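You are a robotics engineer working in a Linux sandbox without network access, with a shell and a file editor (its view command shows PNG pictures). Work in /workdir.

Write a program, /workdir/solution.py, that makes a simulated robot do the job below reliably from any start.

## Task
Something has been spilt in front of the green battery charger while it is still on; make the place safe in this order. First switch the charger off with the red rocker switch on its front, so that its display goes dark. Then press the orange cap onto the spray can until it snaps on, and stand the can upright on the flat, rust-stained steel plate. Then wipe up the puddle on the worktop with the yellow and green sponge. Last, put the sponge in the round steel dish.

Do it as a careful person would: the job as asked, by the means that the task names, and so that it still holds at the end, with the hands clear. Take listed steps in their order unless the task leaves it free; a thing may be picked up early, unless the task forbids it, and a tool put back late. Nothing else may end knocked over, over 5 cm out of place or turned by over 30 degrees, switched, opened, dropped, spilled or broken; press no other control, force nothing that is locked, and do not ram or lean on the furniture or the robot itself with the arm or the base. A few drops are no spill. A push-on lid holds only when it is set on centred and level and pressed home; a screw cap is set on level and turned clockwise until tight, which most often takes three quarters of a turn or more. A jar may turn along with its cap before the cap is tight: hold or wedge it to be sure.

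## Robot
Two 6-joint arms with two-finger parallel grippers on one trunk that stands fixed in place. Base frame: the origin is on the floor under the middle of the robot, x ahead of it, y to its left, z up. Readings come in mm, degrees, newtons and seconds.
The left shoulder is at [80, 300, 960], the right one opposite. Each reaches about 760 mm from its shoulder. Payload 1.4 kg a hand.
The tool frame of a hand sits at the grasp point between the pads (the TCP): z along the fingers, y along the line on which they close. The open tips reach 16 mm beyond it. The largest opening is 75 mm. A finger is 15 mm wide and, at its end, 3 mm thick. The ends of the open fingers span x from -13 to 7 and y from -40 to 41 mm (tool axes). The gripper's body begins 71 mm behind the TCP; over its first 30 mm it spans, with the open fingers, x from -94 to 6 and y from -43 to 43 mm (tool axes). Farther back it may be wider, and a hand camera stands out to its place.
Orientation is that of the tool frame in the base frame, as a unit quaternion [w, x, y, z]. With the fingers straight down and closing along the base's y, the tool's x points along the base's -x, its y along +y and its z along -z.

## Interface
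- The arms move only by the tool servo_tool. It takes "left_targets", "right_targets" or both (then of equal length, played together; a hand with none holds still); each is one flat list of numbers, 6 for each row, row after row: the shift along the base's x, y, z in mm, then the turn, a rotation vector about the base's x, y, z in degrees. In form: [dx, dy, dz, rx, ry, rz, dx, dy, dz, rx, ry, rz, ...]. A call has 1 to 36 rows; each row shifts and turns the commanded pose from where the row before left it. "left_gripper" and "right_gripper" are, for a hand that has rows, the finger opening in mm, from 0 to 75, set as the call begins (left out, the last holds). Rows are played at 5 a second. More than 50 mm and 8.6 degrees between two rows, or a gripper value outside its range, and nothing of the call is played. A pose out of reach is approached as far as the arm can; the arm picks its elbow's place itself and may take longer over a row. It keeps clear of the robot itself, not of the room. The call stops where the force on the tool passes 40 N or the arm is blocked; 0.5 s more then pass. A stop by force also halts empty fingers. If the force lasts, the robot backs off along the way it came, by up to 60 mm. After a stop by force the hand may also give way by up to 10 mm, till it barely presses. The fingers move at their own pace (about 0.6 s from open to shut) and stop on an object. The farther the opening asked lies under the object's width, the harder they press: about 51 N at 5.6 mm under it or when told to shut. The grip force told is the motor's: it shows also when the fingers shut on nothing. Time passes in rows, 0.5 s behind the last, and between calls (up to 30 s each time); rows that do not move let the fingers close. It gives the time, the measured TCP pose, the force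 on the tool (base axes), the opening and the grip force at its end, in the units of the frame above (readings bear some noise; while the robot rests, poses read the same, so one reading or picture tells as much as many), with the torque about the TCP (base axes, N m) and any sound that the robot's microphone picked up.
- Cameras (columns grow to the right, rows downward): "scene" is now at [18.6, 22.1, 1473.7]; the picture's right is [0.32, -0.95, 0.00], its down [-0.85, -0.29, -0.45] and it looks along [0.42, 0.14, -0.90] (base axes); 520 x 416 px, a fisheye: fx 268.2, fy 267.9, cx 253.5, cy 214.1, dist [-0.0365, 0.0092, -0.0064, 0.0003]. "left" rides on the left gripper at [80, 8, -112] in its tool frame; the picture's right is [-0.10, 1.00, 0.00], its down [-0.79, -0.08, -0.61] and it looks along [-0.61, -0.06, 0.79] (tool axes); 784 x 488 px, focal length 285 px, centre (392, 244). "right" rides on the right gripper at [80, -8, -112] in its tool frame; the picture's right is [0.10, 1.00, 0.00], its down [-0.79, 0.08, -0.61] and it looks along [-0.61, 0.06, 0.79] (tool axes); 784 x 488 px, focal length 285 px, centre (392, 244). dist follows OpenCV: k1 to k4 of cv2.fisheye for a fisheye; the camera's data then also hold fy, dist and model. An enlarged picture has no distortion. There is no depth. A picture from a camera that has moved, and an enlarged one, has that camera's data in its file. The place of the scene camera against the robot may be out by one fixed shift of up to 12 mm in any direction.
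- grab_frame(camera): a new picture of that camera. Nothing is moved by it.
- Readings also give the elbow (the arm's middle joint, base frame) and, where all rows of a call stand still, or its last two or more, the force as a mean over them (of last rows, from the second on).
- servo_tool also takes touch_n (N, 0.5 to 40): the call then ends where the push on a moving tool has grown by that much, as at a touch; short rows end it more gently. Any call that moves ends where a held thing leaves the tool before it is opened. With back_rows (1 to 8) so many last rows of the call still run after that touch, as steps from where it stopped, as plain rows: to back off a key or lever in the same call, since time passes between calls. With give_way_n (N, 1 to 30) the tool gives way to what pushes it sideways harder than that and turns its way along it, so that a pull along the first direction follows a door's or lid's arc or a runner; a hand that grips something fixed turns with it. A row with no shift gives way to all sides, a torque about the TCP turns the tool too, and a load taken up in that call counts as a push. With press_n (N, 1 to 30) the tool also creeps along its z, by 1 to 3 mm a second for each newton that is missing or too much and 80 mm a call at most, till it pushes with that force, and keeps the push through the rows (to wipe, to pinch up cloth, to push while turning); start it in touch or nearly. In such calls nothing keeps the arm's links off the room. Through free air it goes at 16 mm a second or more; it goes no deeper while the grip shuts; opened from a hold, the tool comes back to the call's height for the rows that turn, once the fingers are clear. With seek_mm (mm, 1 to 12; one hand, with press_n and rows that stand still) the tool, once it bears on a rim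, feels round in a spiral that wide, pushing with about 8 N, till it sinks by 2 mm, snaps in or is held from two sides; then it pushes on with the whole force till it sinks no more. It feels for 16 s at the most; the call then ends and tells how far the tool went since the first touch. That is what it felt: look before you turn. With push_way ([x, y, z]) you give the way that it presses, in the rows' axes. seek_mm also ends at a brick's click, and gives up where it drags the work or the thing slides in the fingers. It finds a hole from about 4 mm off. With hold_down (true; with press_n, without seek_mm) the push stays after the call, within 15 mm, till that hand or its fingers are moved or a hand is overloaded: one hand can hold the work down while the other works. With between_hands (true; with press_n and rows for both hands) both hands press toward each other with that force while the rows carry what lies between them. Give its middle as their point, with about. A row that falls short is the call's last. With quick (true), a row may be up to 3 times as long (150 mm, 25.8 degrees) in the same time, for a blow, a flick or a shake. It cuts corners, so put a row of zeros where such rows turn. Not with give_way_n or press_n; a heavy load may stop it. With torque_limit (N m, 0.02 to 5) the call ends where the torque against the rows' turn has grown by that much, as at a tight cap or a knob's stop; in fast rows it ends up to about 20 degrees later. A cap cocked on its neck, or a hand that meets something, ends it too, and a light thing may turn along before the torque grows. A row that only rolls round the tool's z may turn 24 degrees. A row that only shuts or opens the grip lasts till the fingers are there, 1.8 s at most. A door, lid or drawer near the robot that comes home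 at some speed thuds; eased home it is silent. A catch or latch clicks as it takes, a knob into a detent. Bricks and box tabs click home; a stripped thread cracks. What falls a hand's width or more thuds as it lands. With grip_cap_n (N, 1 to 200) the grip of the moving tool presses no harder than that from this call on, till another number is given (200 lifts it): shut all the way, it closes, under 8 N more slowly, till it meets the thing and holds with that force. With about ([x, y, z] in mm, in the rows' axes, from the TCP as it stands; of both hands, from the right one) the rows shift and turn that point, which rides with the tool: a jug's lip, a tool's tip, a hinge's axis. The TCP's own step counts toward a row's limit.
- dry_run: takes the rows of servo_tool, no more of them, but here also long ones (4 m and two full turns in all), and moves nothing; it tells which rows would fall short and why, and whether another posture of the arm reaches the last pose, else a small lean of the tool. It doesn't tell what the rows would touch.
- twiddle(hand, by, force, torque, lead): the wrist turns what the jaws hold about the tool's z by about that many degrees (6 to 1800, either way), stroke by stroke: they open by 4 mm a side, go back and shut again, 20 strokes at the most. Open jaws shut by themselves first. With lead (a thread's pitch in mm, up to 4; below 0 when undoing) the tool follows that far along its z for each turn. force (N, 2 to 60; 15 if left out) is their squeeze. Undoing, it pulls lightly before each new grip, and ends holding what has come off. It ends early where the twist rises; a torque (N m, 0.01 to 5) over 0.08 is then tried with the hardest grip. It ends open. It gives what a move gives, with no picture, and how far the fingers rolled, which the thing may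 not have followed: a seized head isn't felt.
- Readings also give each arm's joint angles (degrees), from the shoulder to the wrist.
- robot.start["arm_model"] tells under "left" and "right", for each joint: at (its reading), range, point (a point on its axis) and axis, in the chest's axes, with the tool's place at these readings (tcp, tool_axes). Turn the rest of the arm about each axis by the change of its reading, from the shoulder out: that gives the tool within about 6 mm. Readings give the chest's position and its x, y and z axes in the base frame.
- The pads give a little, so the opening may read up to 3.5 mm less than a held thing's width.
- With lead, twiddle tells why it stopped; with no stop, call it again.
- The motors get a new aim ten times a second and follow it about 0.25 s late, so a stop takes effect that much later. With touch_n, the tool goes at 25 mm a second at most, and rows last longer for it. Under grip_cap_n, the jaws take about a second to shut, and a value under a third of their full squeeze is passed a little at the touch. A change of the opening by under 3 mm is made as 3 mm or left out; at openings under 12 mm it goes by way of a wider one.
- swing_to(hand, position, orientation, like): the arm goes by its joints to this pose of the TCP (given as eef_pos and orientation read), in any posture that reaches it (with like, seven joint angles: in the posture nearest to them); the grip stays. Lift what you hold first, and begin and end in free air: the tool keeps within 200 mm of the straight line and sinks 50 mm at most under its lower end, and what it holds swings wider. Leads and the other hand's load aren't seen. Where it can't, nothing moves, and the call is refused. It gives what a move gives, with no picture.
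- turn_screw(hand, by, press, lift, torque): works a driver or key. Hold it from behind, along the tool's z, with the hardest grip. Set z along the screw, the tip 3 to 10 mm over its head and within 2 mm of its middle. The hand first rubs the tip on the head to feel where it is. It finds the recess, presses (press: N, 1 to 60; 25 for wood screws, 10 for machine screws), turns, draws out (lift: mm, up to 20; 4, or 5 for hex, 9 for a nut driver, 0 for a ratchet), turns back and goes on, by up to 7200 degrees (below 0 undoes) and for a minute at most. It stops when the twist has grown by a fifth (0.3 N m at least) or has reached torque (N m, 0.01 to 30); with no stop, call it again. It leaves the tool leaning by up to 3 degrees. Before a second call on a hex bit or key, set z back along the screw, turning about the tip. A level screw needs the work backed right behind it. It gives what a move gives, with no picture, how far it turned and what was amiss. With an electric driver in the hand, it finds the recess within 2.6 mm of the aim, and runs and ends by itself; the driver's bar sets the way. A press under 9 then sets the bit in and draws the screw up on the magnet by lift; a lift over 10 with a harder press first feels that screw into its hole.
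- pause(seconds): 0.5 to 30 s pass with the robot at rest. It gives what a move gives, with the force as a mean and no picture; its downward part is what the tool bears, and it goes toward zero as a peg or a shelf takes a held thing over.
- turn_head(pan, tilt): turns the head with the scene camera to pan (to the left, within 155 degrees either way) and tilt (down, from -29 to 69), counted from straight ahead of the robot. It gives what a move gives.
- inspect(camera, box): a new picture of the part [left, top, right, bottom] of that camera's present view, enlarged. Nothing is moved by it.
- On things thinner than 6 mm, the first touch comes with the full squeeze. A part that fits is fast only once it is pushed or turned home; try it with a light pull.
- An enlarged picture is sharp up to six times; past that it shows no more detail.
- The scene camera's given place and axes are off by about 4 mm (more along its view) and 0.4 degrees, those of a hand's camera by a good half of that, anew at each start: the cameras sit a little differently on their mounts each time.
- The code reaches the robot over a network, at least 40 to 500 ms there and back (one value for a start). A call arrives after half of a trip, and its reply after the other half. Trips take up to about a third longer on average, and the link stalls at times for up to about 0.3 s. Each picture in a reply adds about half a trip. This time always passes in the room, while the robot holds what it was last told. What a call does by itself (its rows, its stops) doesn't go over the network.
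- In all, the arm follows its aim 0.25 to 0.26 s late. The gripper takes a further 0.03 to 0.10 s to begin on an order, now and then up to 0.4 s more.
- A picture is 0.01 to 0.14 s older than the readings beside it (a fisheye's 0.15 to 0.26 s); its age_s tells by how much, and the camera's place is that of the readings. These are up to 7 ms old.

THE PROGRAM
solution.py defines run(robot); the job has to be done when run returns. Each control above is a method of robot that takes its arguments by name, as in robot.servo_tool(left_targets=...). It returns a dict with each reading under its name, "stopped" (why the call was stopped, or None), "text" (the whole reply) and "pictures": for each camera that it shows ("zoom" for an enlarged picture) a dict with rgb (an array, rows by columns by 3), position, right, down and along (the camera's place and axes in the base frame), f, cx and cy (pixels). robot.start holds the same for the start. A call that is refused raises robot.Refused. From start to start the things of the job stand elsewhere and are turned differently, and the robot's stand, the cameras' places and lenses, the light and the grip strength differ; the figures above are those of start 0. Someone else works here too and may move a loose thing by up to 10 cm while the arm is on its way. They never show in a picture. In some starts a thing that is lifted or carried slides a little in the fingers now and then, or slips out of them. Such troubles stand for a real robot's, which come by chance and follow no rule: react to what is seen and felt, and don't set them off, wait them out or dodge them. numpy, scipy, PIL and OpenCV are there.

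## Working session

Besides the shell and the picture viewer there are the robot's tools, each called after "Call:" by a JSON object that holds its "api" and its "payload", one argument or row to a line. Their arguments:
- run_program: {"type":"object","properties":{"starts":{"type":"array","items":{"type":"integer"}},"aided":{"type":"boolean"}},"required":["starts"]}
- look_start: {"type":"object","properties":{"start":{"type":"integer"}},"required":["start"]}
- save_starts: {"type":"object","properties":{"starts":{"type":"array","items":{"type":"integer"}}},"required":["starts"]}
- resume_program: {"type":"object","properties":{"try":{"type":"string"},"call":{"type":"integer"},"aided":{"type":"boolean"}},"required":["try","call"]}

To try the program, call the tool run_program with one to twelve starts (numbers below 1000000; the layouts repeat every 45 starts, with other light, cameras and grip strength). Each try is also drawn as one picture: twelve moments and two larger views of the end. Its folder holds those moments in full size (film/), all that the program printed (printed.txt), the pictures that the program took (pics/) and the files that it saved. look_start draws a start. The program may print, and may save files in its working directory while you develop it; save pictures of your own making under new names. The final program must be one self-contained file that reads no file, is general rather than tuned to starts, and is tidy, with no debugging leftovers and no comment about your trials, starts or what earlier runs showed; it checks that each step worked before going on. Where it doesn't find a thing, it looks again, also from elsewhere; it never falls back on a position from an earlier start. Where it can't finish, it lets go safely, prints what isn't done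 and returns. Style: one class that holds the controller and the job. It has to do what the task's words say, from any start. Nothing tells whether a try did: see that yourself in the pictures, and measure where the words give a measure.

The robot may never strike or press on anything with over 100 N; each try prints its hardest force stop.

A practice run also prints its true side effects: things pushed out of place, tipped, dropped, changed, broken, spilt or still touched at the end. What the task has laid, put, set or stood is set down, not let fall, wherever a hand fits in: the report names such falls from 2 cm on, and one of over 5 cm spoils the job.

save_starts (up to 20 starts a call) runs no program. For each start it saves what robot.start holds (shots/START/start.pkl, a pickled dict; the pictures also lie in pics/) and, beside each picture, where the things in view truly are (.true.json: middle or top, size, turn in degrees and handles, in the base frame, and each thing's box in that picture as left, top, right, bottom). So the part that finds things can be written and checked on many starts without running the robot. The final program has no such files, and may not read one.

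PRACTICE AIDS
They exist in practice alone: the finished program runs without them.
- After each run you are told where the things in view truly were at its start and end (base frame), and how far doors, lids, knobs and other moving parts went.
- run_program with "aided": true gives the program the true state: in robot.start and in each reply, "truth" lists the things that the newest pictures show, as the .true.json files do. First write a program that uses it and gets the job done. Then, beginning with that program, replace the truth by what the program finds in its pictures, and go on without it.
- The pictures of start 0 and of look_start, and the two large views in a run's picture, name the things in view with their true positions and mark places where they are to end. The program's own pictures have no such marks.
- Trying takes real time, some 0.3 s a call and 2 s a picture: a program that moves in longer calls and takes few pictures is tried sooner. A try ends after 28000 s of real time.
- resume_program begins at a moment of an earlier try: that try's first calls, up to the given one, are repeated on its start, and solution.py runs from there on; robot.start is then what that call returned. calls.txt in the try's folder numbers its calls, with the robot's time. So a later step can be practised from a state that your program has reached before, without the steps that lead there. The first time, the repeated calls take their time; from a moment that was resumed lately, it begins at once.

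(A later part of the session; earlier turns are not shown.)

Call:
{"api": "run_program", "payload": {
  "starts": [138,143,144,127,139,140,141,142,145,146],
  "aided": true
}}

```text
start 138: the program ran to its end; ended at 95 s after 56 calls; force stops 0; side effects: lubricant can/cap is still touched; sponge was laid on the spill, not wiped over it; picture: runs/048_start138/film.png
truly, at the start (base frame, mm): charger switch middle [719.0, 180.0, 979.0], turned to 12.0 degrees (shut -12.0, open 12.0); brake cleaner can middle [649.0, 251.0, 991.0], turned -175.0 degrees; steel plate middle [620.0, 365.0, 916.0], turned 0.0 degrees; sponge middle [546.0, -320.0, 926.0]; steel parts dish middle [687.0, -293.0, 931.0], turned -90.0 degrees; lid middle [600.0, 140.0, 933.0], turned -90.0 degrees; eighth drawer middle [710.0, -505.0, 757.0], slid to 0.0 (shut 0.0, open 420.0); battery charger middle [800.0, 240.0, 997.0], turned -90.0 degrees; seventh drawer middle [710.0, 49.0, 757.0], slid to 0.0 (shut 0.0, open 420.0); socket case lid middle [671.0, 634.0, 920.0], turned to -0.0 degrees (shut 180.0, open 0.0); red charger lead middle [817.0, 187.0, 921.0]; black charger lead middle [830.0, 236.0, 915.0]; sixth drawer middle [710.0, 580.0, 757.0], slid to 0.0 (shut 0.0, open 420.0)
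truly, at the end (base frame, mm): charger switch middle [719.0, 180.0, 979.0], turned to 12.0 degrees (shut -12.0, open 12.0); brake cleaner can middle [647.0, 251.0, 991.0], turned -175.0 degrees; steel plate middle [620.0, 365.0, 916.0], turned 0.0 degrees; sponge middle [546.0, -320.0, 926.0]; steel parts dish middle [687.0, -293.0, 931.0], turned -90.0 degrees; lid middle [646.0, 252.0, 1063.0], turned -79.0 degrees; battery charger middle [800.0, 240.0, 997.0], turned -90.0 degrees; red charger lead middle [817.0, 187.0, 921.0]; black charger lead middle [830.0, 236.0, 915.0]; red charger clamp middle [835.0, 52.0, 937.0], turned -167.0 degrees; black charger clamp middle [805.0, 33.0, 919.0], turned 180.0 degrees; seventh drawer middle [710.0, 49.0, 757.0], slid to 0.0 (shut 0.0, open 420.0); nail middle [930.0, 530.0, 998.0], slid to 0.0 (shut 0.0, open 32.0); socket case lid middle [671.0, 634.0, 920.0], turned to -0.0 degrees (shut 180.0, open 0.0); timber block middle [930.0, 530.0, 948.0], turned -94.0 degrees; charger cord middle [1032.0, 384.0, 979.0]
truly, parts that move: charger switch turns from -12 (shut) to 12 (open) degrees: 12 at the start, 12 to 12 on the way, 12 at the end; eighth drawer slides from 0 (shut) to 420 (open) mm: 0 at the start, 0 to 0 on the way, 0 at the end; seventh drawer slides from 0 (shut) to 420 (open) mm: 0 at the start, 0 to 0 on the way, 0 at the end; socket case lid turns from 180 (shut) to 0 (open) degrees: -0 at the start, -0 to -0 on the way, -0 at the end; sixth drawer slides from 0 (shut) to 420 (open) mm: 0 at the start, 0 to 0 on the way, 0 at the end; nail slides from 0 (shut) to 32 (open) mm: 0 at the start, 0 to 0 on the way, 0 at the end
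Trouble: the plate seems to have been moved.

start 143: the program ran to its end; ended at 58 s after 44 calls; force stops 0; side effects: lubricant can/cap is still touched; sponge was laid on the spill, not wiped over it; picture: runs/048_start143/film.png
truly, at the start (base frame, mm): charger switch middle [669.0, 180.0, 979.0], turned to 12.0 degrees (shut -12.0, open 12.0); brake cleaner can middle [598.0, 240.0, 991.0], turned -32.0 degrees; steel plate middle [570.0, 365.0, 916.0], turned 0.0 degrees; sponge middle [505.0, -228.0, 926.0]; steel parts dish middle [594.0, -357.0, 931.0], turned -5.0 degrees; lid middle [550.0, 140.0, 933.0], turned -90.0 degrees; battery charger middle [750.0, 240.0, 997.0], turned -90.0 degrees; seventh drawer middle [660.0, 49.0, 757.0], slid to 0.0 (shut 0.0, open 420.0); red charger lead middle [767.0, 187.0, 921.0]; socket case lid middle [621.0, 634.0, 920.0], turned to -0.0 degrees (shut 180.0, open 0.0); sixth drawer middle [660.0, 580.0, 757.0], slid to 0.0 (shut 0.0, open 420.0); eighth drawer middle [660.0, -505.0, 757.0], slid to 0.0 (shut 0.0, open 420.0); black charger clamp middle [755.0, 33.0, 919.0], turned 180.0 degrees
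truly, at the end (base frame, mm): charger switch middle [669.0, 180.0, 979.0], turned to 12.0 degrees (shut -12.0, open 12.0); brake cleaner can middle [597.0, 240.0, 991.0], turned -31.0 degrees; steel plate middle [570.0, 365.0, 916.0], turned 0.0 degrees; sponge middle [505.0, -228.0, 926.0]; steel parts dish middle [594.0, -357.0, 931.0], turned -5.0 degrees; lid middle [596.0, 240.0, 1063.0], turned -76.0 degrees; battery charger middle [750.0, 240.0, 997.0], turned -90.0 degrees; red charger lead middle [767.0, 187.0, 921.0]; black charger lead middle [780.0, 236.0, 915.0]; red charger clamp middle [785.0, 52.0, 937.0], turned -167.0 degrees; black charger clamp middle [755.0, 33.0, 919.0], turned 180.0 degrees; seventh drawer middle [660.0, 49.0, 757.0], slid to 0.0 (shut 0.0, open 420.0); nail middle [880.0, 530.0, 998.0], slid to 0.0 (shut 0.0, open 32.0); charger cord middle [982.0, 384.0, 979.0]; timber block middle [880.0, 530.0, 948.0], turned -94.0 degrees; socket case lid middle [621.0, 634.0, 920.0], turned to -0.0 degrees (shut 180.0, open 0.0)
truly, parts that move: charger switch turns from -12 (shut) to 12 (open) degrees: 12 at the start, 12 to 12 on the way, 12 at the end; seventh drawer slides from 0 (shut) to 420 (open) mm: 0 at the start, 0 to 0 on the way, 0 at the end; socket case lid turns from 180 (shut) to 0 (open) degrees: -0 at the start, -0 to -0 on the way, -0 at the end; sixth drawer slides from 0 (shut) to 420 (open) mm: 0 at the start, 0 to 0 on the way, 0 at the end; eighth drawer slides from 0 (shut) to 420 (open) mm: 0 at the start, 0 to 0 on the way, 0 at the end; nail slides from 0 (shut) to 32 (open) mm: 0 at the start, 0 to 0 on the way, 0 at the end

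start 144: the program ran to its end; ended at 48 s after 39 calls; force stops 0; side effects: lubricant can/cap is still touched; sponge was laid on the spill, not wiped over it; picture: runs/048_start144/film.png
truly, at the start (base frame, mm): charger switch middle [669.0, 130.0, 979.0], turned to 12.0 degrees (shut -12.0, open 12.0); brake cleaner can middle [587.0, 190.0, 991.0], turned -106.0 degrees; steel plate middle [547.0, 318.0, 916.0], turned -173.0 degrees; sponge middle [566.0, -275.0, 926.0]; steel parts dish middle [634.0, -440.0, 931.0], turned -7.0 degrees; lid middle [550.0, 90.0, 933.0], turned -90.0 degrees; socket case lid middle [621.0, 584.0, 920.0], turned to -0.0 degrees (shut 180.0, open 0.0); sixth drawer middle [660.0, 530.0, 757.0], slid to 0.0 (shut 0.0, open 420.0); battery charger middle [750.0, 190.0, 997.0], turned -90.0 degrees; eighth drawer middle [660.0, -555.0, 757.0], slid to 0.0 (shut 0.0, open 420.0); black charger lead middle [780.0, 186.0, 915.0]; red charger lead middle [767.0, 137.0, 921.0]; seventh drawer middle [660.0, -1.0, 757.0], slid to 0.0 (shut 0.0, open 420.0); 13 mm wrench middle [816.0, -210.0, 914.0], turned 10.0 degrees
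truly, at the end (base frame, mm): charger switch middle [669.0, 130.0, 979.0], turned to 12.0 degrees (shut -12.0, open 12.0); brake cleaner can middle [588.0, 189.0, 991.0], turned -107.0 degrees; steel plate middle [547.0, 318.0, 916.0], turned -173.0 degrees; sponge middle [566.0, -275.0, 926.0]; steel parts dish middle [634.0, -440.0, 931.0], turned -7.0 degrees; lid middle [589.0, 188.0, 1063.0], turned -86.0 degrees; battery charger middle [750.0, 190.0, 997.0], turned -90.0 degrees; red charger lead middle [767.0, 137.0, 921.0]; black charger lead middle [780.0, 186.0, 915.0]; red charger clamp middle [785.0, 2.0, 937.0], turned -167.0 degrees; black charger clamp middle [755.0, -17.0, 919.0], turned 180.0 degrees; seventh drawer middle [660.0, -1.0, 757.0], slid to 0.0 (shut 0.0, open 420.0); nail middle [880.0, 480.0, 998.0], slid to 0.0 (shut 0.0, open 32.0); socket case lid middle [621.0, 584.0, 920.0], turned to -0.0 degrees (shut 180.0, open 0.0); timber block middle [880.0, 480.0, 948.0], turned -94.0 degrees; charger cord middle [982.0, 334.0, 979.0]
truly, parts that move: charger switch turns from -12 (shut) to 12 (open) degrees: 12 at the start, 12 to 12 on the way, 12 at the end; socket case lid turns from 180 (shut) to 0 (open) degrees: -0 at the start, -0 to -0 on the way, -0 at the end; sixth drawer slides from 0 (shut) to 420 (open) mm: 0 at the start, 0 to 0 on the way, 0 at the end; eighth drawer slides from 0 (shut) to 420 (open) mm: 0 at the start, 0 to 0 on the way, 0 at the end; seventh drawer slides from 0 (shut) to 420 (open) mm: 0 at the start, 0 to 0 on the way, 0 at the end; nail slides from 0 (shut) to 32 (open) mm: 0 at the start, 0 to 0 on the way, 0 at the end

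start 127: the program ran to its end; ended at 49 s after 40 calls; force stops 0; side effects: lubricant can/cap is still touched; sponge was laid on the spill, not wiped over it; picture: runs/048_start127/film.png
truly, at the start (base frame, mm): charger switch middle [669.0, 180.0, 979.0], turned to 12.0 degrees (shut -12.0, open 12.0); brake cleaner can middle [586.0, 254.0, 991.0], turned -92.0 degrees; steel plate middle [553.0, 362.0, 916.0], turned 5.0 degrees; sponge middle [570.0, -177.0, 926.0]; steel parts dish middle [648.0, -359.0, 931.0], turned -161.0 degrees; lid middle [550.0, 140.0, 933.0], turned -90.0 degrees; eighth drawer middle [660.0, -505.0, 757.0], slid to 0.0 (shut 0.0, open 420.0); battery charger middle [750.0, 240.0, 997.0], turned -90.0 degrees; seventh drawer middle [660.0, 49.0, 757.0], slid to 0.0 (shut 0.0, open 420.0); red charger lead middle [767.0, 187.0, 921.0]; black charger lead middle [780.0, 236.0, 915.0]; socket case lid middle [621.0, 634.0, 920.0], turned to -0.0 degrees (shut 180.0, open 0.0); sixth drawer middle [660.0, 580.0, 757.0], slid to 0.0 (shut 0.0, open 420.0); air chuck middle [775.0, -492.0, 919.0], turned -180.0 degrees; 13 mm wrench middle [816.0, -160.0, 914.0], turned 10.0 degrees; black charger clamp middle [755.0, 33.0, 919.0], turned 180.0 degrees
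truly, at the end (base frame, mm): charger switch middle [669.0, 180.0, 979.0], turned to 12.0 degrees (shut -12.0, open 12.0); brake cleaner can middle [583.0, 255.0, 991.0], turned -92.0 degrees; steel plate middle [553.0, 362.0, 916.0], turned 5.0 degrees; sponge middle [570.0, -177.0, 926.0]; steel parts dish middle [648.0, -359.0, 931.0], turned -161.0 degrees; lid middle [582.0, 255.0, 1063.0], turned -80.0 degrees; battery charger middle [750.0, 240.0, 997.0], turned -90.0 degrees; red charger lead middle [767.0, 187.0, 921.0]; black charger lead middle [780.0, 236.0, 915.0]; red charger clamp middle [785.0, 52.0, 937.0], turned -167.0 degrees; black charger clamp middle [755.0, 33.0, 919.0], turned 180.0 degrees; seventh drawer middle [660.0, 49.0, 757.0], slid to 0.0 (shut 0.0, open 420.0); socket case lid middle [621.0, 634.0, 920.0], turned to -0.0 degrees (shut 180.0, open 0.0); nail middle [880.0, 530.0, 998.0], slid to 0.0 (shut 0.0, open 32.0); timber block middle [880.0, 530.0, 948.0], turned -94.0 degrees; charger cord middle [982.0, 384.0, 979.0]
truly, parts that move: charger switch turns from -12 (shut) to 12 (open) degrees: 12 at the start, 12 to 12 on the way, 12 at the end; eighth drawer slides from 0 (shut) to 420 (open) mm: 0 at the start, 0 to 0 on the way, 0 at the end; seventh drawer slides from 0 (shut) to 420 (open) mm: 0 at the start, 0 to 0 on the way, 0 at the end; socket case lid turns from 180 (shut) to 0 (open) degrees: -0 at the start, -0 to -0 on the way, -0 at the end; sixth drawer slides from 0 (shut) to 420 (open) mm: 0 at the start, 0 to 0 on the way, 0 at the end; nail slides from 0 (shut) to 32 (open) mm: 0 at the start, 0 to 0 on the way, 0 at the end

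start 139: the program ran to its end; ended at 67 s after 42 calls; force stops 0; side effects: lubricant can/cap is still touched; sponge was laid on the spill, not wiped over it; picture: runs/048_start139/film.png
truly, at the start (base frame, mm): charger switch middle [669.0, 180.0, 979.0], turned to 12.0 degrees (shut -12.0, open 12.0); brake cleaner can middle [523.0, 253.0, 991.0], turned -105.0 degrees; steel plate middle [570.0, 365.0, 916.0], turned 0.0 degrees; sponge middle [519.0, -226.0, 926.0]; steel parts dish middle [681.0, -305.0, 931.0], turned 94.0 degrees; lid middle [550.0, 140.0, 933.0], turned -90.0 degrees; eighth drawer middle [660.0, -505.0, 757.0], slid to 0.0 (shut 0.0, open 420.0); 13 mm wrench middle [816.0, -160.0, 914.0], turned 10.0 degrees; air hose middle [841.0, -325.0, 916.0]
truly, at the end (base frame, mm): charger switch middle [669.0, 180.0, 979.0], turned to 12.0 degrees (shut -12.0, open 12.0); brake cleaner can middle [522.0, 253.0, 991.0], turned -105.0 degrees; steel plate middle [570.0, 365.0, 916.0], turned 0.0 degrees; sponge middle [519.0, -226.0, 926.0]; steel parts dish middle [681.0, -305.0, 931.0], turned 94.0 degrees; lid middle [522.0, 253.0, 1063.0], turned -106.0 degrees; battery charger middle [750.0, 240.0, 997.0], turned -90.0 degrees; red charger lead middle [767.0, 187.0, 921.0]; black charger lead middle [780.0, 236.0, 915.0]; black charger clamp middle [755.0, 33.0, 919.0], turned 180.0 degrees; red charger clamp middle [785.0, 52.0, 937.0], turned -167.0 degrees; seventh drawer middle [660.0, 49.0, 757.0], slid to 0.0 (shut 0.0, open 420.0); socket case lid middle [621.0, 634.0, 920.0], turned to -0.0 degrees (shut 180.0, open 0.0)
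truly, parts that move: charger switch turns from -12 (shut) to 12 (open) degrees: 12 at the start, 12 to 12 on the way, 12 at the end; eighth drawer slides from 0 (shut) to 420 (open) mm: 0 at the start, 0 to 0 on the way, 0 at the end; socket case lid turns from 180 (shut) to 0 (open) degrees: -0 at the start, -0 to -0 on the way, -0 at the end; seventh drawer slides from 0 (shut) to 420 (open) mm: 0 at the start, 0 to 0 on the way, 0 at the end

start 140: the program ran to its end; ended at 61 s after 46 calls; force stops 0; side effects: lubricant can/cap is still touched; sponge was laid on the spill, not wiped over it; picture: runs/048_start140/film.png
truly, at the start (base frame, mm): charger switch middle [669.0, 180.0, 979.0], turned to 12.0 degrees (shut -12.0, open 12.0); brake cleaner can middle [544.0, 231.0, 991.0], turned 176.0 degrees; steel plate middle [560.0, 356.0, 916.0], turned -11.0 degrees; sponge middle [505.0, -207.0, 926.0]; steel parts dish middle [665.0, -378.0, 931.0], turned 82.0 degrees; eighth drawer middle [660.0, -505.0, 757.0], slid to 0.0 (shut 0.0, open 420.0); lid middle [550.0, 140.0, 933.0], turned -90.0 degrees; air chuck middle [775.0, -492.0, 919.0], turned -180.0 degrees; 13 mm wrench middle [816.0, -160.0, 914.0], turned 10.0 degrees; air hose middle [841.0, -325.0, 916.0]
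truly, at the end (base frame, mm): charger switch middle [669.0, 180.0, 979.0], turned to 12.0 degrees (shut -12.0, open 12.0); brake cleaner can middle [543.0, 231.0, 991.0], turned 176.0 degrees; steel plate middle [560.0, 356.0, 916.0], turned -11.0 degrees; sponge middle [505.0, -207.0, 926.0]; steel parts dish middle [665.0, -378.0, 931.0], turned 82.0 degrees; lid middle [542.0, 231.0, 1063.0], turned -148.0 degrees; battery charger middle [750.0, 240.0, 997.0], turned -90.0 degrees; red charger lead middle [767.0, 187.0, 921.0]; black charger lead middle [780.0, 236.0, 915.0]; black charger clamp middle [755.0, 33.0, 919.0], turned 180.0 degrees; red charger clamp middle [785.0, 52.0, 937.0], turned -167.0 degrees; seventh drawer middle [660.0, 49.0, 757.0], slid to 0.0 (shut 0.0, open 420.0); socket case lid middle [621.0, 634.0, 920.0], turned to -0.0 degrees (shut 180.0, open 0.0)
truly, parts that move: charger switch turns from -12 (shut) to 12 (open) degrees: 12 at the start, 12 to 12 on the way, 12 at the end; eighth drawer slides from 0 (shut) to 420 (open) mm: 0 at the start, 0 to 0 on the way, 0 at the end; socket case lid turns from 180 (shut) to 0 (open) degrees: -0 at the start, -0 to -0 on the way, -0 at the end; seventh drawer slides from 0 (shut) to 420 (open) mm: 0 at the start, 0 to 0 on the way, 0 at the end

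start 141: the program ran to its end; ended at 60 s after 42 calls; force stops 0; side effects: lubricant can/cap is still touched; sponge was laid on the spill, not wiped over it; picture: runs/048_start141/film.png
truly, at the start (base frame, mm): charger switch middle [669.0, 130.0, 979.0], turned to 12.0 degrees (shut -12.0, open 12.0); brake cleaner can middle [501.0, 175.0, 991.0], turned 179.0 degrees; steel plate middle [570.0, 315.0, 916.0], turned 0.0 degrees; sponge middle [574.0, -253.0, 926.0]; steel parts dish middle [576.0, -410.0, 931.0], turned 171.0 degrees; lid middle [550.0, 90.0, 933.0], turned -90.0 degrees; socket case lid middle [621.0, 584.0, 920.0], turned to -0.0 degrees (shut 180.0, open 0.0); sixth drawer middle [660.0, 530.0, 757.0], slid to 0.0 (shut 0.0, open 420.0); battery charger middle [750.0, 190.0, 997.0], turned -90.0 degrees; eighth drawer middle [660.0, -555.0, 757.0], slid to 0.0 (shut 0.0, open 420.0); black charger lead middle [780.0, 186.0, 915.0]; red charger lead middle [767.0, 137.0, 921.0]; seventh drawer middle [660.0, -1.0, 757.0], slid to 0.0 (shut 0.0, open 420.0); 13 mm wrench middle [816.0, -210.0, 914.0], turned 10.0 degrees; air chuck middle [775.0, -542.0, 919.0], turned -180.0 degrees
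truly, at the end (base frame, mm): charger switch middle [669.0, 130.0, 979.0], turned to 12.0 degrees (shut -12.0, open 12.0); brake cleaner can middle [501.0, 175.0, 991.0], turned 179.0 degrees; steel plate middle [570.0, 315.0, 916.0], turned 0.0 degrees; sponge middle [574.0, -253.0, 926.0]; steel parts dish middle [576.0, -410.0, 931.0], turned 171.0 degrees; lid middle [500.0, 175.0, 1063.0], turned -140.0 degrees; battery charger middle [750.0, 190.0, 997.0], turned -90.0 degrees; red charger lead middle [767.0, 137.0, 921.0]; black charger lead middle [780.0, 186.0, 915.0]; black charger clamp middle [755.0, -17.0, 919.0], turned 180.0 degrees; red charger clamp middle [785.0, 2.0, 937.0], turned -167.0 degrees; seventh drawer middle [660.0, -1.0, 757.0], slid to 0.0 (shut 0.0, open 420.0)
truly, parts that move: charger switch turns from -12 (shut) to 12 (open) degrees: 12 at the start, 12 to 12 on the way, 12 at the end; socket case lid turns from 180 (shut) to 0 (open) degrees: -0 at the start, -0 to -0 on the way, -0 at the end; sixth drawer slides from 0 (shut) to 420 (open) mm: 0 at the start, 0 to 0 on the way, 0 at the end; eighth drawer slides from 0 (shut) to 420 (open) mm: 0 at the start, 0 to 0 on the way, 0 at the end; seventh drawer slides from 0 (shut) to 420 (open) mm: 0 at the start, 0 to 0 on the way, 0 at the end

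start 142: the program ran to its end; ended at 69 s after 51 calls; force stops 0; side effects: lubricant can/cap is still touched; sponge was laid on the spill, not wiped over it; picture: runs/048_start142/film.png
truly, at the start (base frame, mm): charger switch middle [619.0, 130.0, 979.0], turned to 12.0 degrees (shut -12.0, open 12.0); brake cleaner can middle [524.0, 200.0, 991.0], turned 101.0 degrees; steel plate middle [528.0, 327.0, 916.0], turned 179.0 degrees; sponge middle [458.0, -275.0, 926.0]; steel parts dish middle [525.0, -417.0, 931.0], turned -176.0 degrees; lid middle [500.0, 90.0, 933.0], turned -90.0 degrees; socket case lid middle [571.0, 584.0, 920.0], turned to -0.0 degrees (shut 180.0, open 0.0); sixth drawer middle [610.0, 530.0, 757.0], slid to 0.0 (shut 0.0, open 420.0); eighth drawer middle [610.0, -555.0, 757.0], slid to 0.0 (shut 0.0, open 420.0); battery charger middle [700.0, 190.0, 997.0], turned -90.0 degrees; black charger lead middle [730.0, 186.0, 915.0]; red charger lead middle [717.0, 137.0, 921.0]; seventh drawer middle [610.0, -1.0, 757.0], slid to 0.0 (shut 0.0, open 420.0)
truly, at the end (base frame, mm): charger switch middle [619.0, 130.0, 979.0], turned to 12.0 degrees (shut -12.0, open 12.0); brake cleaner can middle [524.0, 200.0, 991.0], turned 101.0 degrees; steel plate middle [528.0, 327.0, 916.0], turned 179.0 degrees; sponge middle [458.0, -275.0, 926.0]; steel parts dish middle [525.0, -417.0, 931.0], turned -176.0 degrees; lid middle [524.0, 201.0, 1063.0], turned -92.0 degrees; battery charger middle [700.0, 190.0, 997.0], turned -90.0 degrees; red charger lead middle [717.0, 137.0, 921.0]; black charger lead middle [730.0, 186.0, 915.0]; red charger clamp middle [735.0, 2.0, 937.0], turned -167.0 degrees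; black charger clamp middle [705.0, -17.0, 919.0], turned 180.0 degrees; seventh drawer middle [610.0, -1.0, 757.0], slid to 0.0 (shut 0.0, open 420.0); socket case lid middle [571.0, 584.0, 920.0], turned to -0.0 degrees (shut 180.0, open 0.0); nail middle [830.0, 480.0, 998.0], slid to 0.0 (shut 0.0, open 32.0); timber block middle [830.0, 480.0, 948.0], turned -94.0 degrees; charger cord middle [932.0, 334.0, 979.0]
truly, parts that move: charger switch turns from -12 (shut) to 12 (open) degrees: 12 at the start, 12 to 12 on the way, 12 at the end; socket case lid turns from 180 (shut) to 0 (open) degrees: -0 at the start, -0 to -0 on the way, -0 at the end; sixth drawer slides from 0 (shut) to 420 (open) mm: 0 at the start, 0 to 0 on the way, 0 at the end; eighth drawer slides from 0 (shut) to 420 (open) mm: 0 at the start, 0 to 0 on the way, 0 at the end; seventh drawer slides from 0 (shut) to 420 (open) mm: 0 at the start, 0 to 0 on the way, 0 at the end; nail slides from 0 (shut) to 32 (open) mm: 0 at the start, 0 to 0 on the way, 0 at the end

start 145: the program ran to its end; ended at 78 s after 49 calls; force stops 0; side effects: lubricant can/cap is still touched; sponge was laid on the spill, not wiped over it; picture: runs/048_start145/film.png
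truly, at the start (base frame, mm): charger switch middle [619.0, 180.0, 979.0], turned to 12.0 degrees (shut -12.0, open 12.0); brake cleaner can middle [457.0, 236.0, 991.0], turned 26.0 degrees; steel plate middle [520.0, 365.0, 916.0], turned 0.0 degrees; sponge middle [540.0, -207.0, 926.0]; steel parts dish middle [547.0, -361.0, 931.0], turned 8.0 degrees; lid middle [500.0, 140.0, 933.0], turned -90.0 degrees; eighth drawer middle [610.0, -505.0, 757.0], slid to 0.0 (shut 0.0, open 420.0); battery charger middle [700.0, 240.0, 997.0], turned -90.0 degrees; seventh drawer middle [610.0, 49.0, 757.0], slid to 0.0 (shut 0.0, open 420.0); socket case lid middle [571.0, 634.0, 920.0], turned to -0.0 degrees (shut 180.0, open 0.0); red charger lead middle [717.0, 187.0, 921.0]; black charger lead middle [730.0, 236.0, 915.0]; sixth drawer middle [610.0, 580.0, 757.0], slid to 0.0 (shut 0.0, open 420.0)
truly, at the end (base frame, mm): charger switch middle [619.0, 180.0, 979.0], turned to 12.0 degrees (shut -12.0, open 12.0); brake cleaner can middle [457.0, 236.0, 991.0], turned 26.0 degrees; steel plate middle [520.0, 365.0, 916.0], turned 0.0 degrees; sponge middle [540.0, -207.0, 926.0]; steel parts dish middle [547.0, -361.0, 931.0], turned 8.0 degrees; lid middle [457.0, 237.0, 1063.0], turned -133.0 degrees; battery charger middle [700.0, 240.0, 997.0], turned -90.0 degrees; red charger lead middle [717.0, 187.0, 921.0]; black charger lead middle [730.0, 236.0, 915.0]; black charger clamp middle [705.0, 33.0, 919.0], turned 180.0 degrees; red charger clamp middle [735.0, 52.0, 937.0], turned -167.0 degrees; seventh drawer middle [610.0, 49.0, 757.0], slid to 0.0 (shut 0.0, open 420.0); socket case lid middle [571.0, 634.0, 920.0], turned to -0.0 degrees (shut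 180.0, open 0.0)
truly, parts that move: charger switch turns from -12 (shut) to 12 (open) degrees: 12 at the start, 12 to 12 on the way, 12 at the end; eighth drawer slides from 0 (shut) to 420 (open) mm: 0 at the start, 0 to 0 on the way, 0 at the end; seventh drawer slides from 0 (shut) to 420 (open) mm: 0 at the start, 0 to 0 on the way, 0 at the end; socket case lid turns from 180 (shut) to 0 (open) degrees: -0 at the start, -0 to -0 on the way, -0 at the end; sixth drawer slides from 0 (shut) to 420 (open) mm: 0 at the start, 0 to 0 on the way, 0 at the end

start 146: the program ran to its end; ended at 80 s after 52 calls; force stops 0; side effects: lubricant can/cap is still touched; sponge was laid on the spill, not wiped over it; picture: runs/048_start146/film.png
truly, at the start (base frame, mm): charger switch middle [669.0, 130.0, 979.0], turned to 12.0 degrees (shut -12.0, open 12.0); brake cleaner can middle [502.0, 204.0, 991.0], turned -92.0 degrees; steel plate middle [570.0, 315.0, 916.0], turned 0.0 degrees; sponge middle [606.0, -261.0, 926.0]; steel parts dish middle [612.0, -424.0, 931.0], turned 7.0 degrees; lid middle [550.0, 90.0, 933.0], turned -90.0 degrees; socket case lid middle [621.0, 584.0, 920.0], turned to -0.0 degrees (shut 180.0, open 0.0); sixth drawer middle [660.0, 530.0, 757.0], slid to 0.0 (shut 0.0, open 420.0); battery charger middle [750.0, 190.0, 997.0], turned -90.0 degrees; eighth drawer middle [660.0, -555.0, 757.0], slid to 0.0 (shut 0.0, open 420.0); black charger lead middle [780.0, 186.0, 915.0]; red charger lead middle [767.0, 137.0, 921.0]; seventh drawer middle [660.0, -1.0, 757.0], slid to 0.0 (shut 0.0, open 420.0); 13 mm wrench middle [816.0, -210.0, 914.0], turned 10.0 degrees; air chuck middle [775.0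, -542.0, 919.0], turned -180.0 degrees; air hose middle [841.0, -375.0, 916.0]
truly, at the end (base frame, mm): charger switch middle [669.0, 130.0, 979.0], turned to 12.0 degrees (shut -12.0, open 12.0); brake cleaner can middle [498.0, 205.0, 991.0], turned -92.0 degrees; steel plate middle [570.0, 315.0, 916.0], turned 0.0 degrees; sponge middle [606.0, -261.0, 926.0]; steel parts dish middle [612.0, -424.0, 931.0], turned 7.0 degrees; lid middle [498.0, 205.0, 1063.0], turned -109.0 degrees; battery charger middle [750.0, 190.0, 997.0], turned -90.0 degrees; red charger lead middle [767.0, 137.0, 921.0]; black charger lead middle [780.0, 186.0, 915.0]; black charger clamp middle [755.0, -17.0, 919.0], turned 180.0 degrees; red charger clamp middle [785.0, 2.0, 937.0], turned -167.0 degrees; seventh drawer middle [660.0, -1.0, 757.0], slid to 0.0 (shut 0.0, open 420.0); socket case lid middle [621.0, 584.0, 920.0], turned to -0.0 degrees (shut 180.0, open 0.0)
truly, parts that move: charger switch turns from -12 (shut) to 12 (open) degrees: 12 at the start, 12 to 12 on the way, 12 at the end; socket case lid turns from 180 (shut) to 0 (open) degrees: -0 at the start, -0 to -0 on the way, -0 at the end; sixth drawer slides from 0 (shut) to 420 (open) mm: 0 at the start, 0 to 0 on the way, 0 at the end; eighth drawer slides from 0 (shut) to 420 (open) mm: 0 at the start, 0 to 0 on the way, 0 at the end; seventh drawer slides from 0 (shut) to 420 (open) mm: 0 at the start, 0 to 0 on the way, 0 at the end
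```

```bash
cd /workdir; ls; ls runs | tail -20; grep -h TRUTH runs/048_start*/log.txt | head -80
```

```text
dev
dev_bak_034
dev_bak_038
mont.py
pics
runs
shots
solution.py
start0
tab.py
tab2.py
v
045_start142
045_start143
045_start144
045_start145
045_start146
045_start147
045_start148
045_start149
046_start144
047_start139
048_start127
048_start138
048_start139
048_start140
048_start141
048_start142
048_start143
048_start144
048_start145
048_start146
TRUTH pre off [-2. 1. 83.] tilt 2 0 can [586.0, 254.0, 991.0] believed [-0.4 -0.2 81.6] [0.1 -0.1] radial -5 lean 55
TRUTH post off [-1. 0. 72.] tilt 1 1 can [583.0, 255.0, 991.0] believed [-2. -0.2 70.6] [0.2 0.4] radial -5 lean 54
TRUTH pre off [-2. 2. 82.] tilt 2 0 can [649.0, 251.0, 991.0] believed [0.6 0.5 80.6] [-0.1 0.4] radial -4 lean 62
TRUTH post off [0. 1. 72.] tilt 0 0 can [647.0, 251.0, 991.0] believed [0.3 0.4 70.4] [-0.3 0.9] radial -4 lean 62
TRUTH pre off [-1. 1. 83.] tilt 1 0 can [523.0, 253.0, 991.0] believed [0.4 -0.8 81.7] [0.1 0.1] radial -6 lean 63
TRUTH post off [0. 0. 72.] tilt 1 0 can [522.0, 253.0, 991.0] believed [0.1 -1.7 71.] [0.1 0.5] radial -6 lean 62
TRUTH pre off [-1. -1. 83.] tilt 1 0 can [544.0, 231.0, 991.0] believed [0.5 -0.5 81.7] [-0.1 -0.1] radial -8 lean 55
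TRUTH post off [-1. 0. 72.] tilt 1 1 can [543.0, 231.0, 991.0] believed [-0.8 1.4 70.9] [0. 0.2] radial -8 lean 54
TRUTH pre off [1. -1. 84.] tilt 2 0 can [501.0, 175.0, 991.0] believed [-0.3 -0.8 81.7] [-0.1 -0.2] radial -16 lean 69
TRUTH post off [-1. 0. 72.] tilt 0 0 can [501.0, 175.0, 991.0] believed [-1.3 -0.7 70.] [0. 0.7] radial -16 lean 68
TRUTH pre off [0. 1. 84.] tilt 3 0 can [524.0, 200.0, 991.0] believed [0.6 -0.5 81.1] [0. -0.1] radial -13 lean 66
TRUTH post off [0. 0. 72.] tilt 1 0 can [524.0, 200.0, 991.0] believed [1.2 0. 69.4] [0.5 -0.] radial -13 lean 66
TRUTH pre off [-2. 0. 82.] tilt 2 0 can [598.0, 240.0, 991.0] believed [0.3 -0.6 81.] [0. -0.2] radial -6 lean 62
TRUTH post off [-1. 0. 72.] tilt 1 1 can [597.0, 240.0, 991.0] believed [0.6 0.8 70.5] [0.1 -0.4] radial -6 lean 62
TRUTH pre off [5. 0. 86.] tilt 1 0 can [587.0, 190.0, 991.0] believed [-0.2 0.3 82.1] [0.3 -0.] radial -12 lean 66
TRUTH post off [1. -1. 72.] tilt 1 1 can [588.0, 189.0, 991.0] believed [-3. -1.2 68.9] [0.4 1.1] radial -12 lean 64
TRUTH pre off [-1. 1. 81.] tilt 1 0 can [457.0, 236.0, 991.0] believed [-0.2 0.1 79.8] [-0. 0.2] radial -9 lean 65
TRUTH post off [0. 1. 72.] tilt 0 0 can [457.0, 236.0, 991.0] believed [0.2 -1.5 70.9] [0.2 -0.2] radial -9 lean 65
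TRUTH pre off [-2. 1. 85.] tilt 3 0 can [502.0, 204.0, 991.0] believed [-0.2 -1.1 82.3] [-0. -0.2] radial -13 lean 45
TRUTH post off [-1. 0. 75.] tilt 3 0 can [500.0, 204.0, 991.0] believed [-0.8 -2.1 72.3] [0.2 -0.1] radial -13 lean 45
TRUTH pre off [-1. 0. 81.] tilt 2 0 can [500.0, 204.0, 991.0] believed [-0.2 -0.7 80.1] [-0.3 -0.3] radial -13 lean 44
TRUTH post off [-1. 0. 72.] tilt 1 1 can [499.0, 205.0, 991.0] believed [-1.7 0.8 71.1] [-0.4 -0.2] radial -13 lean 44
```

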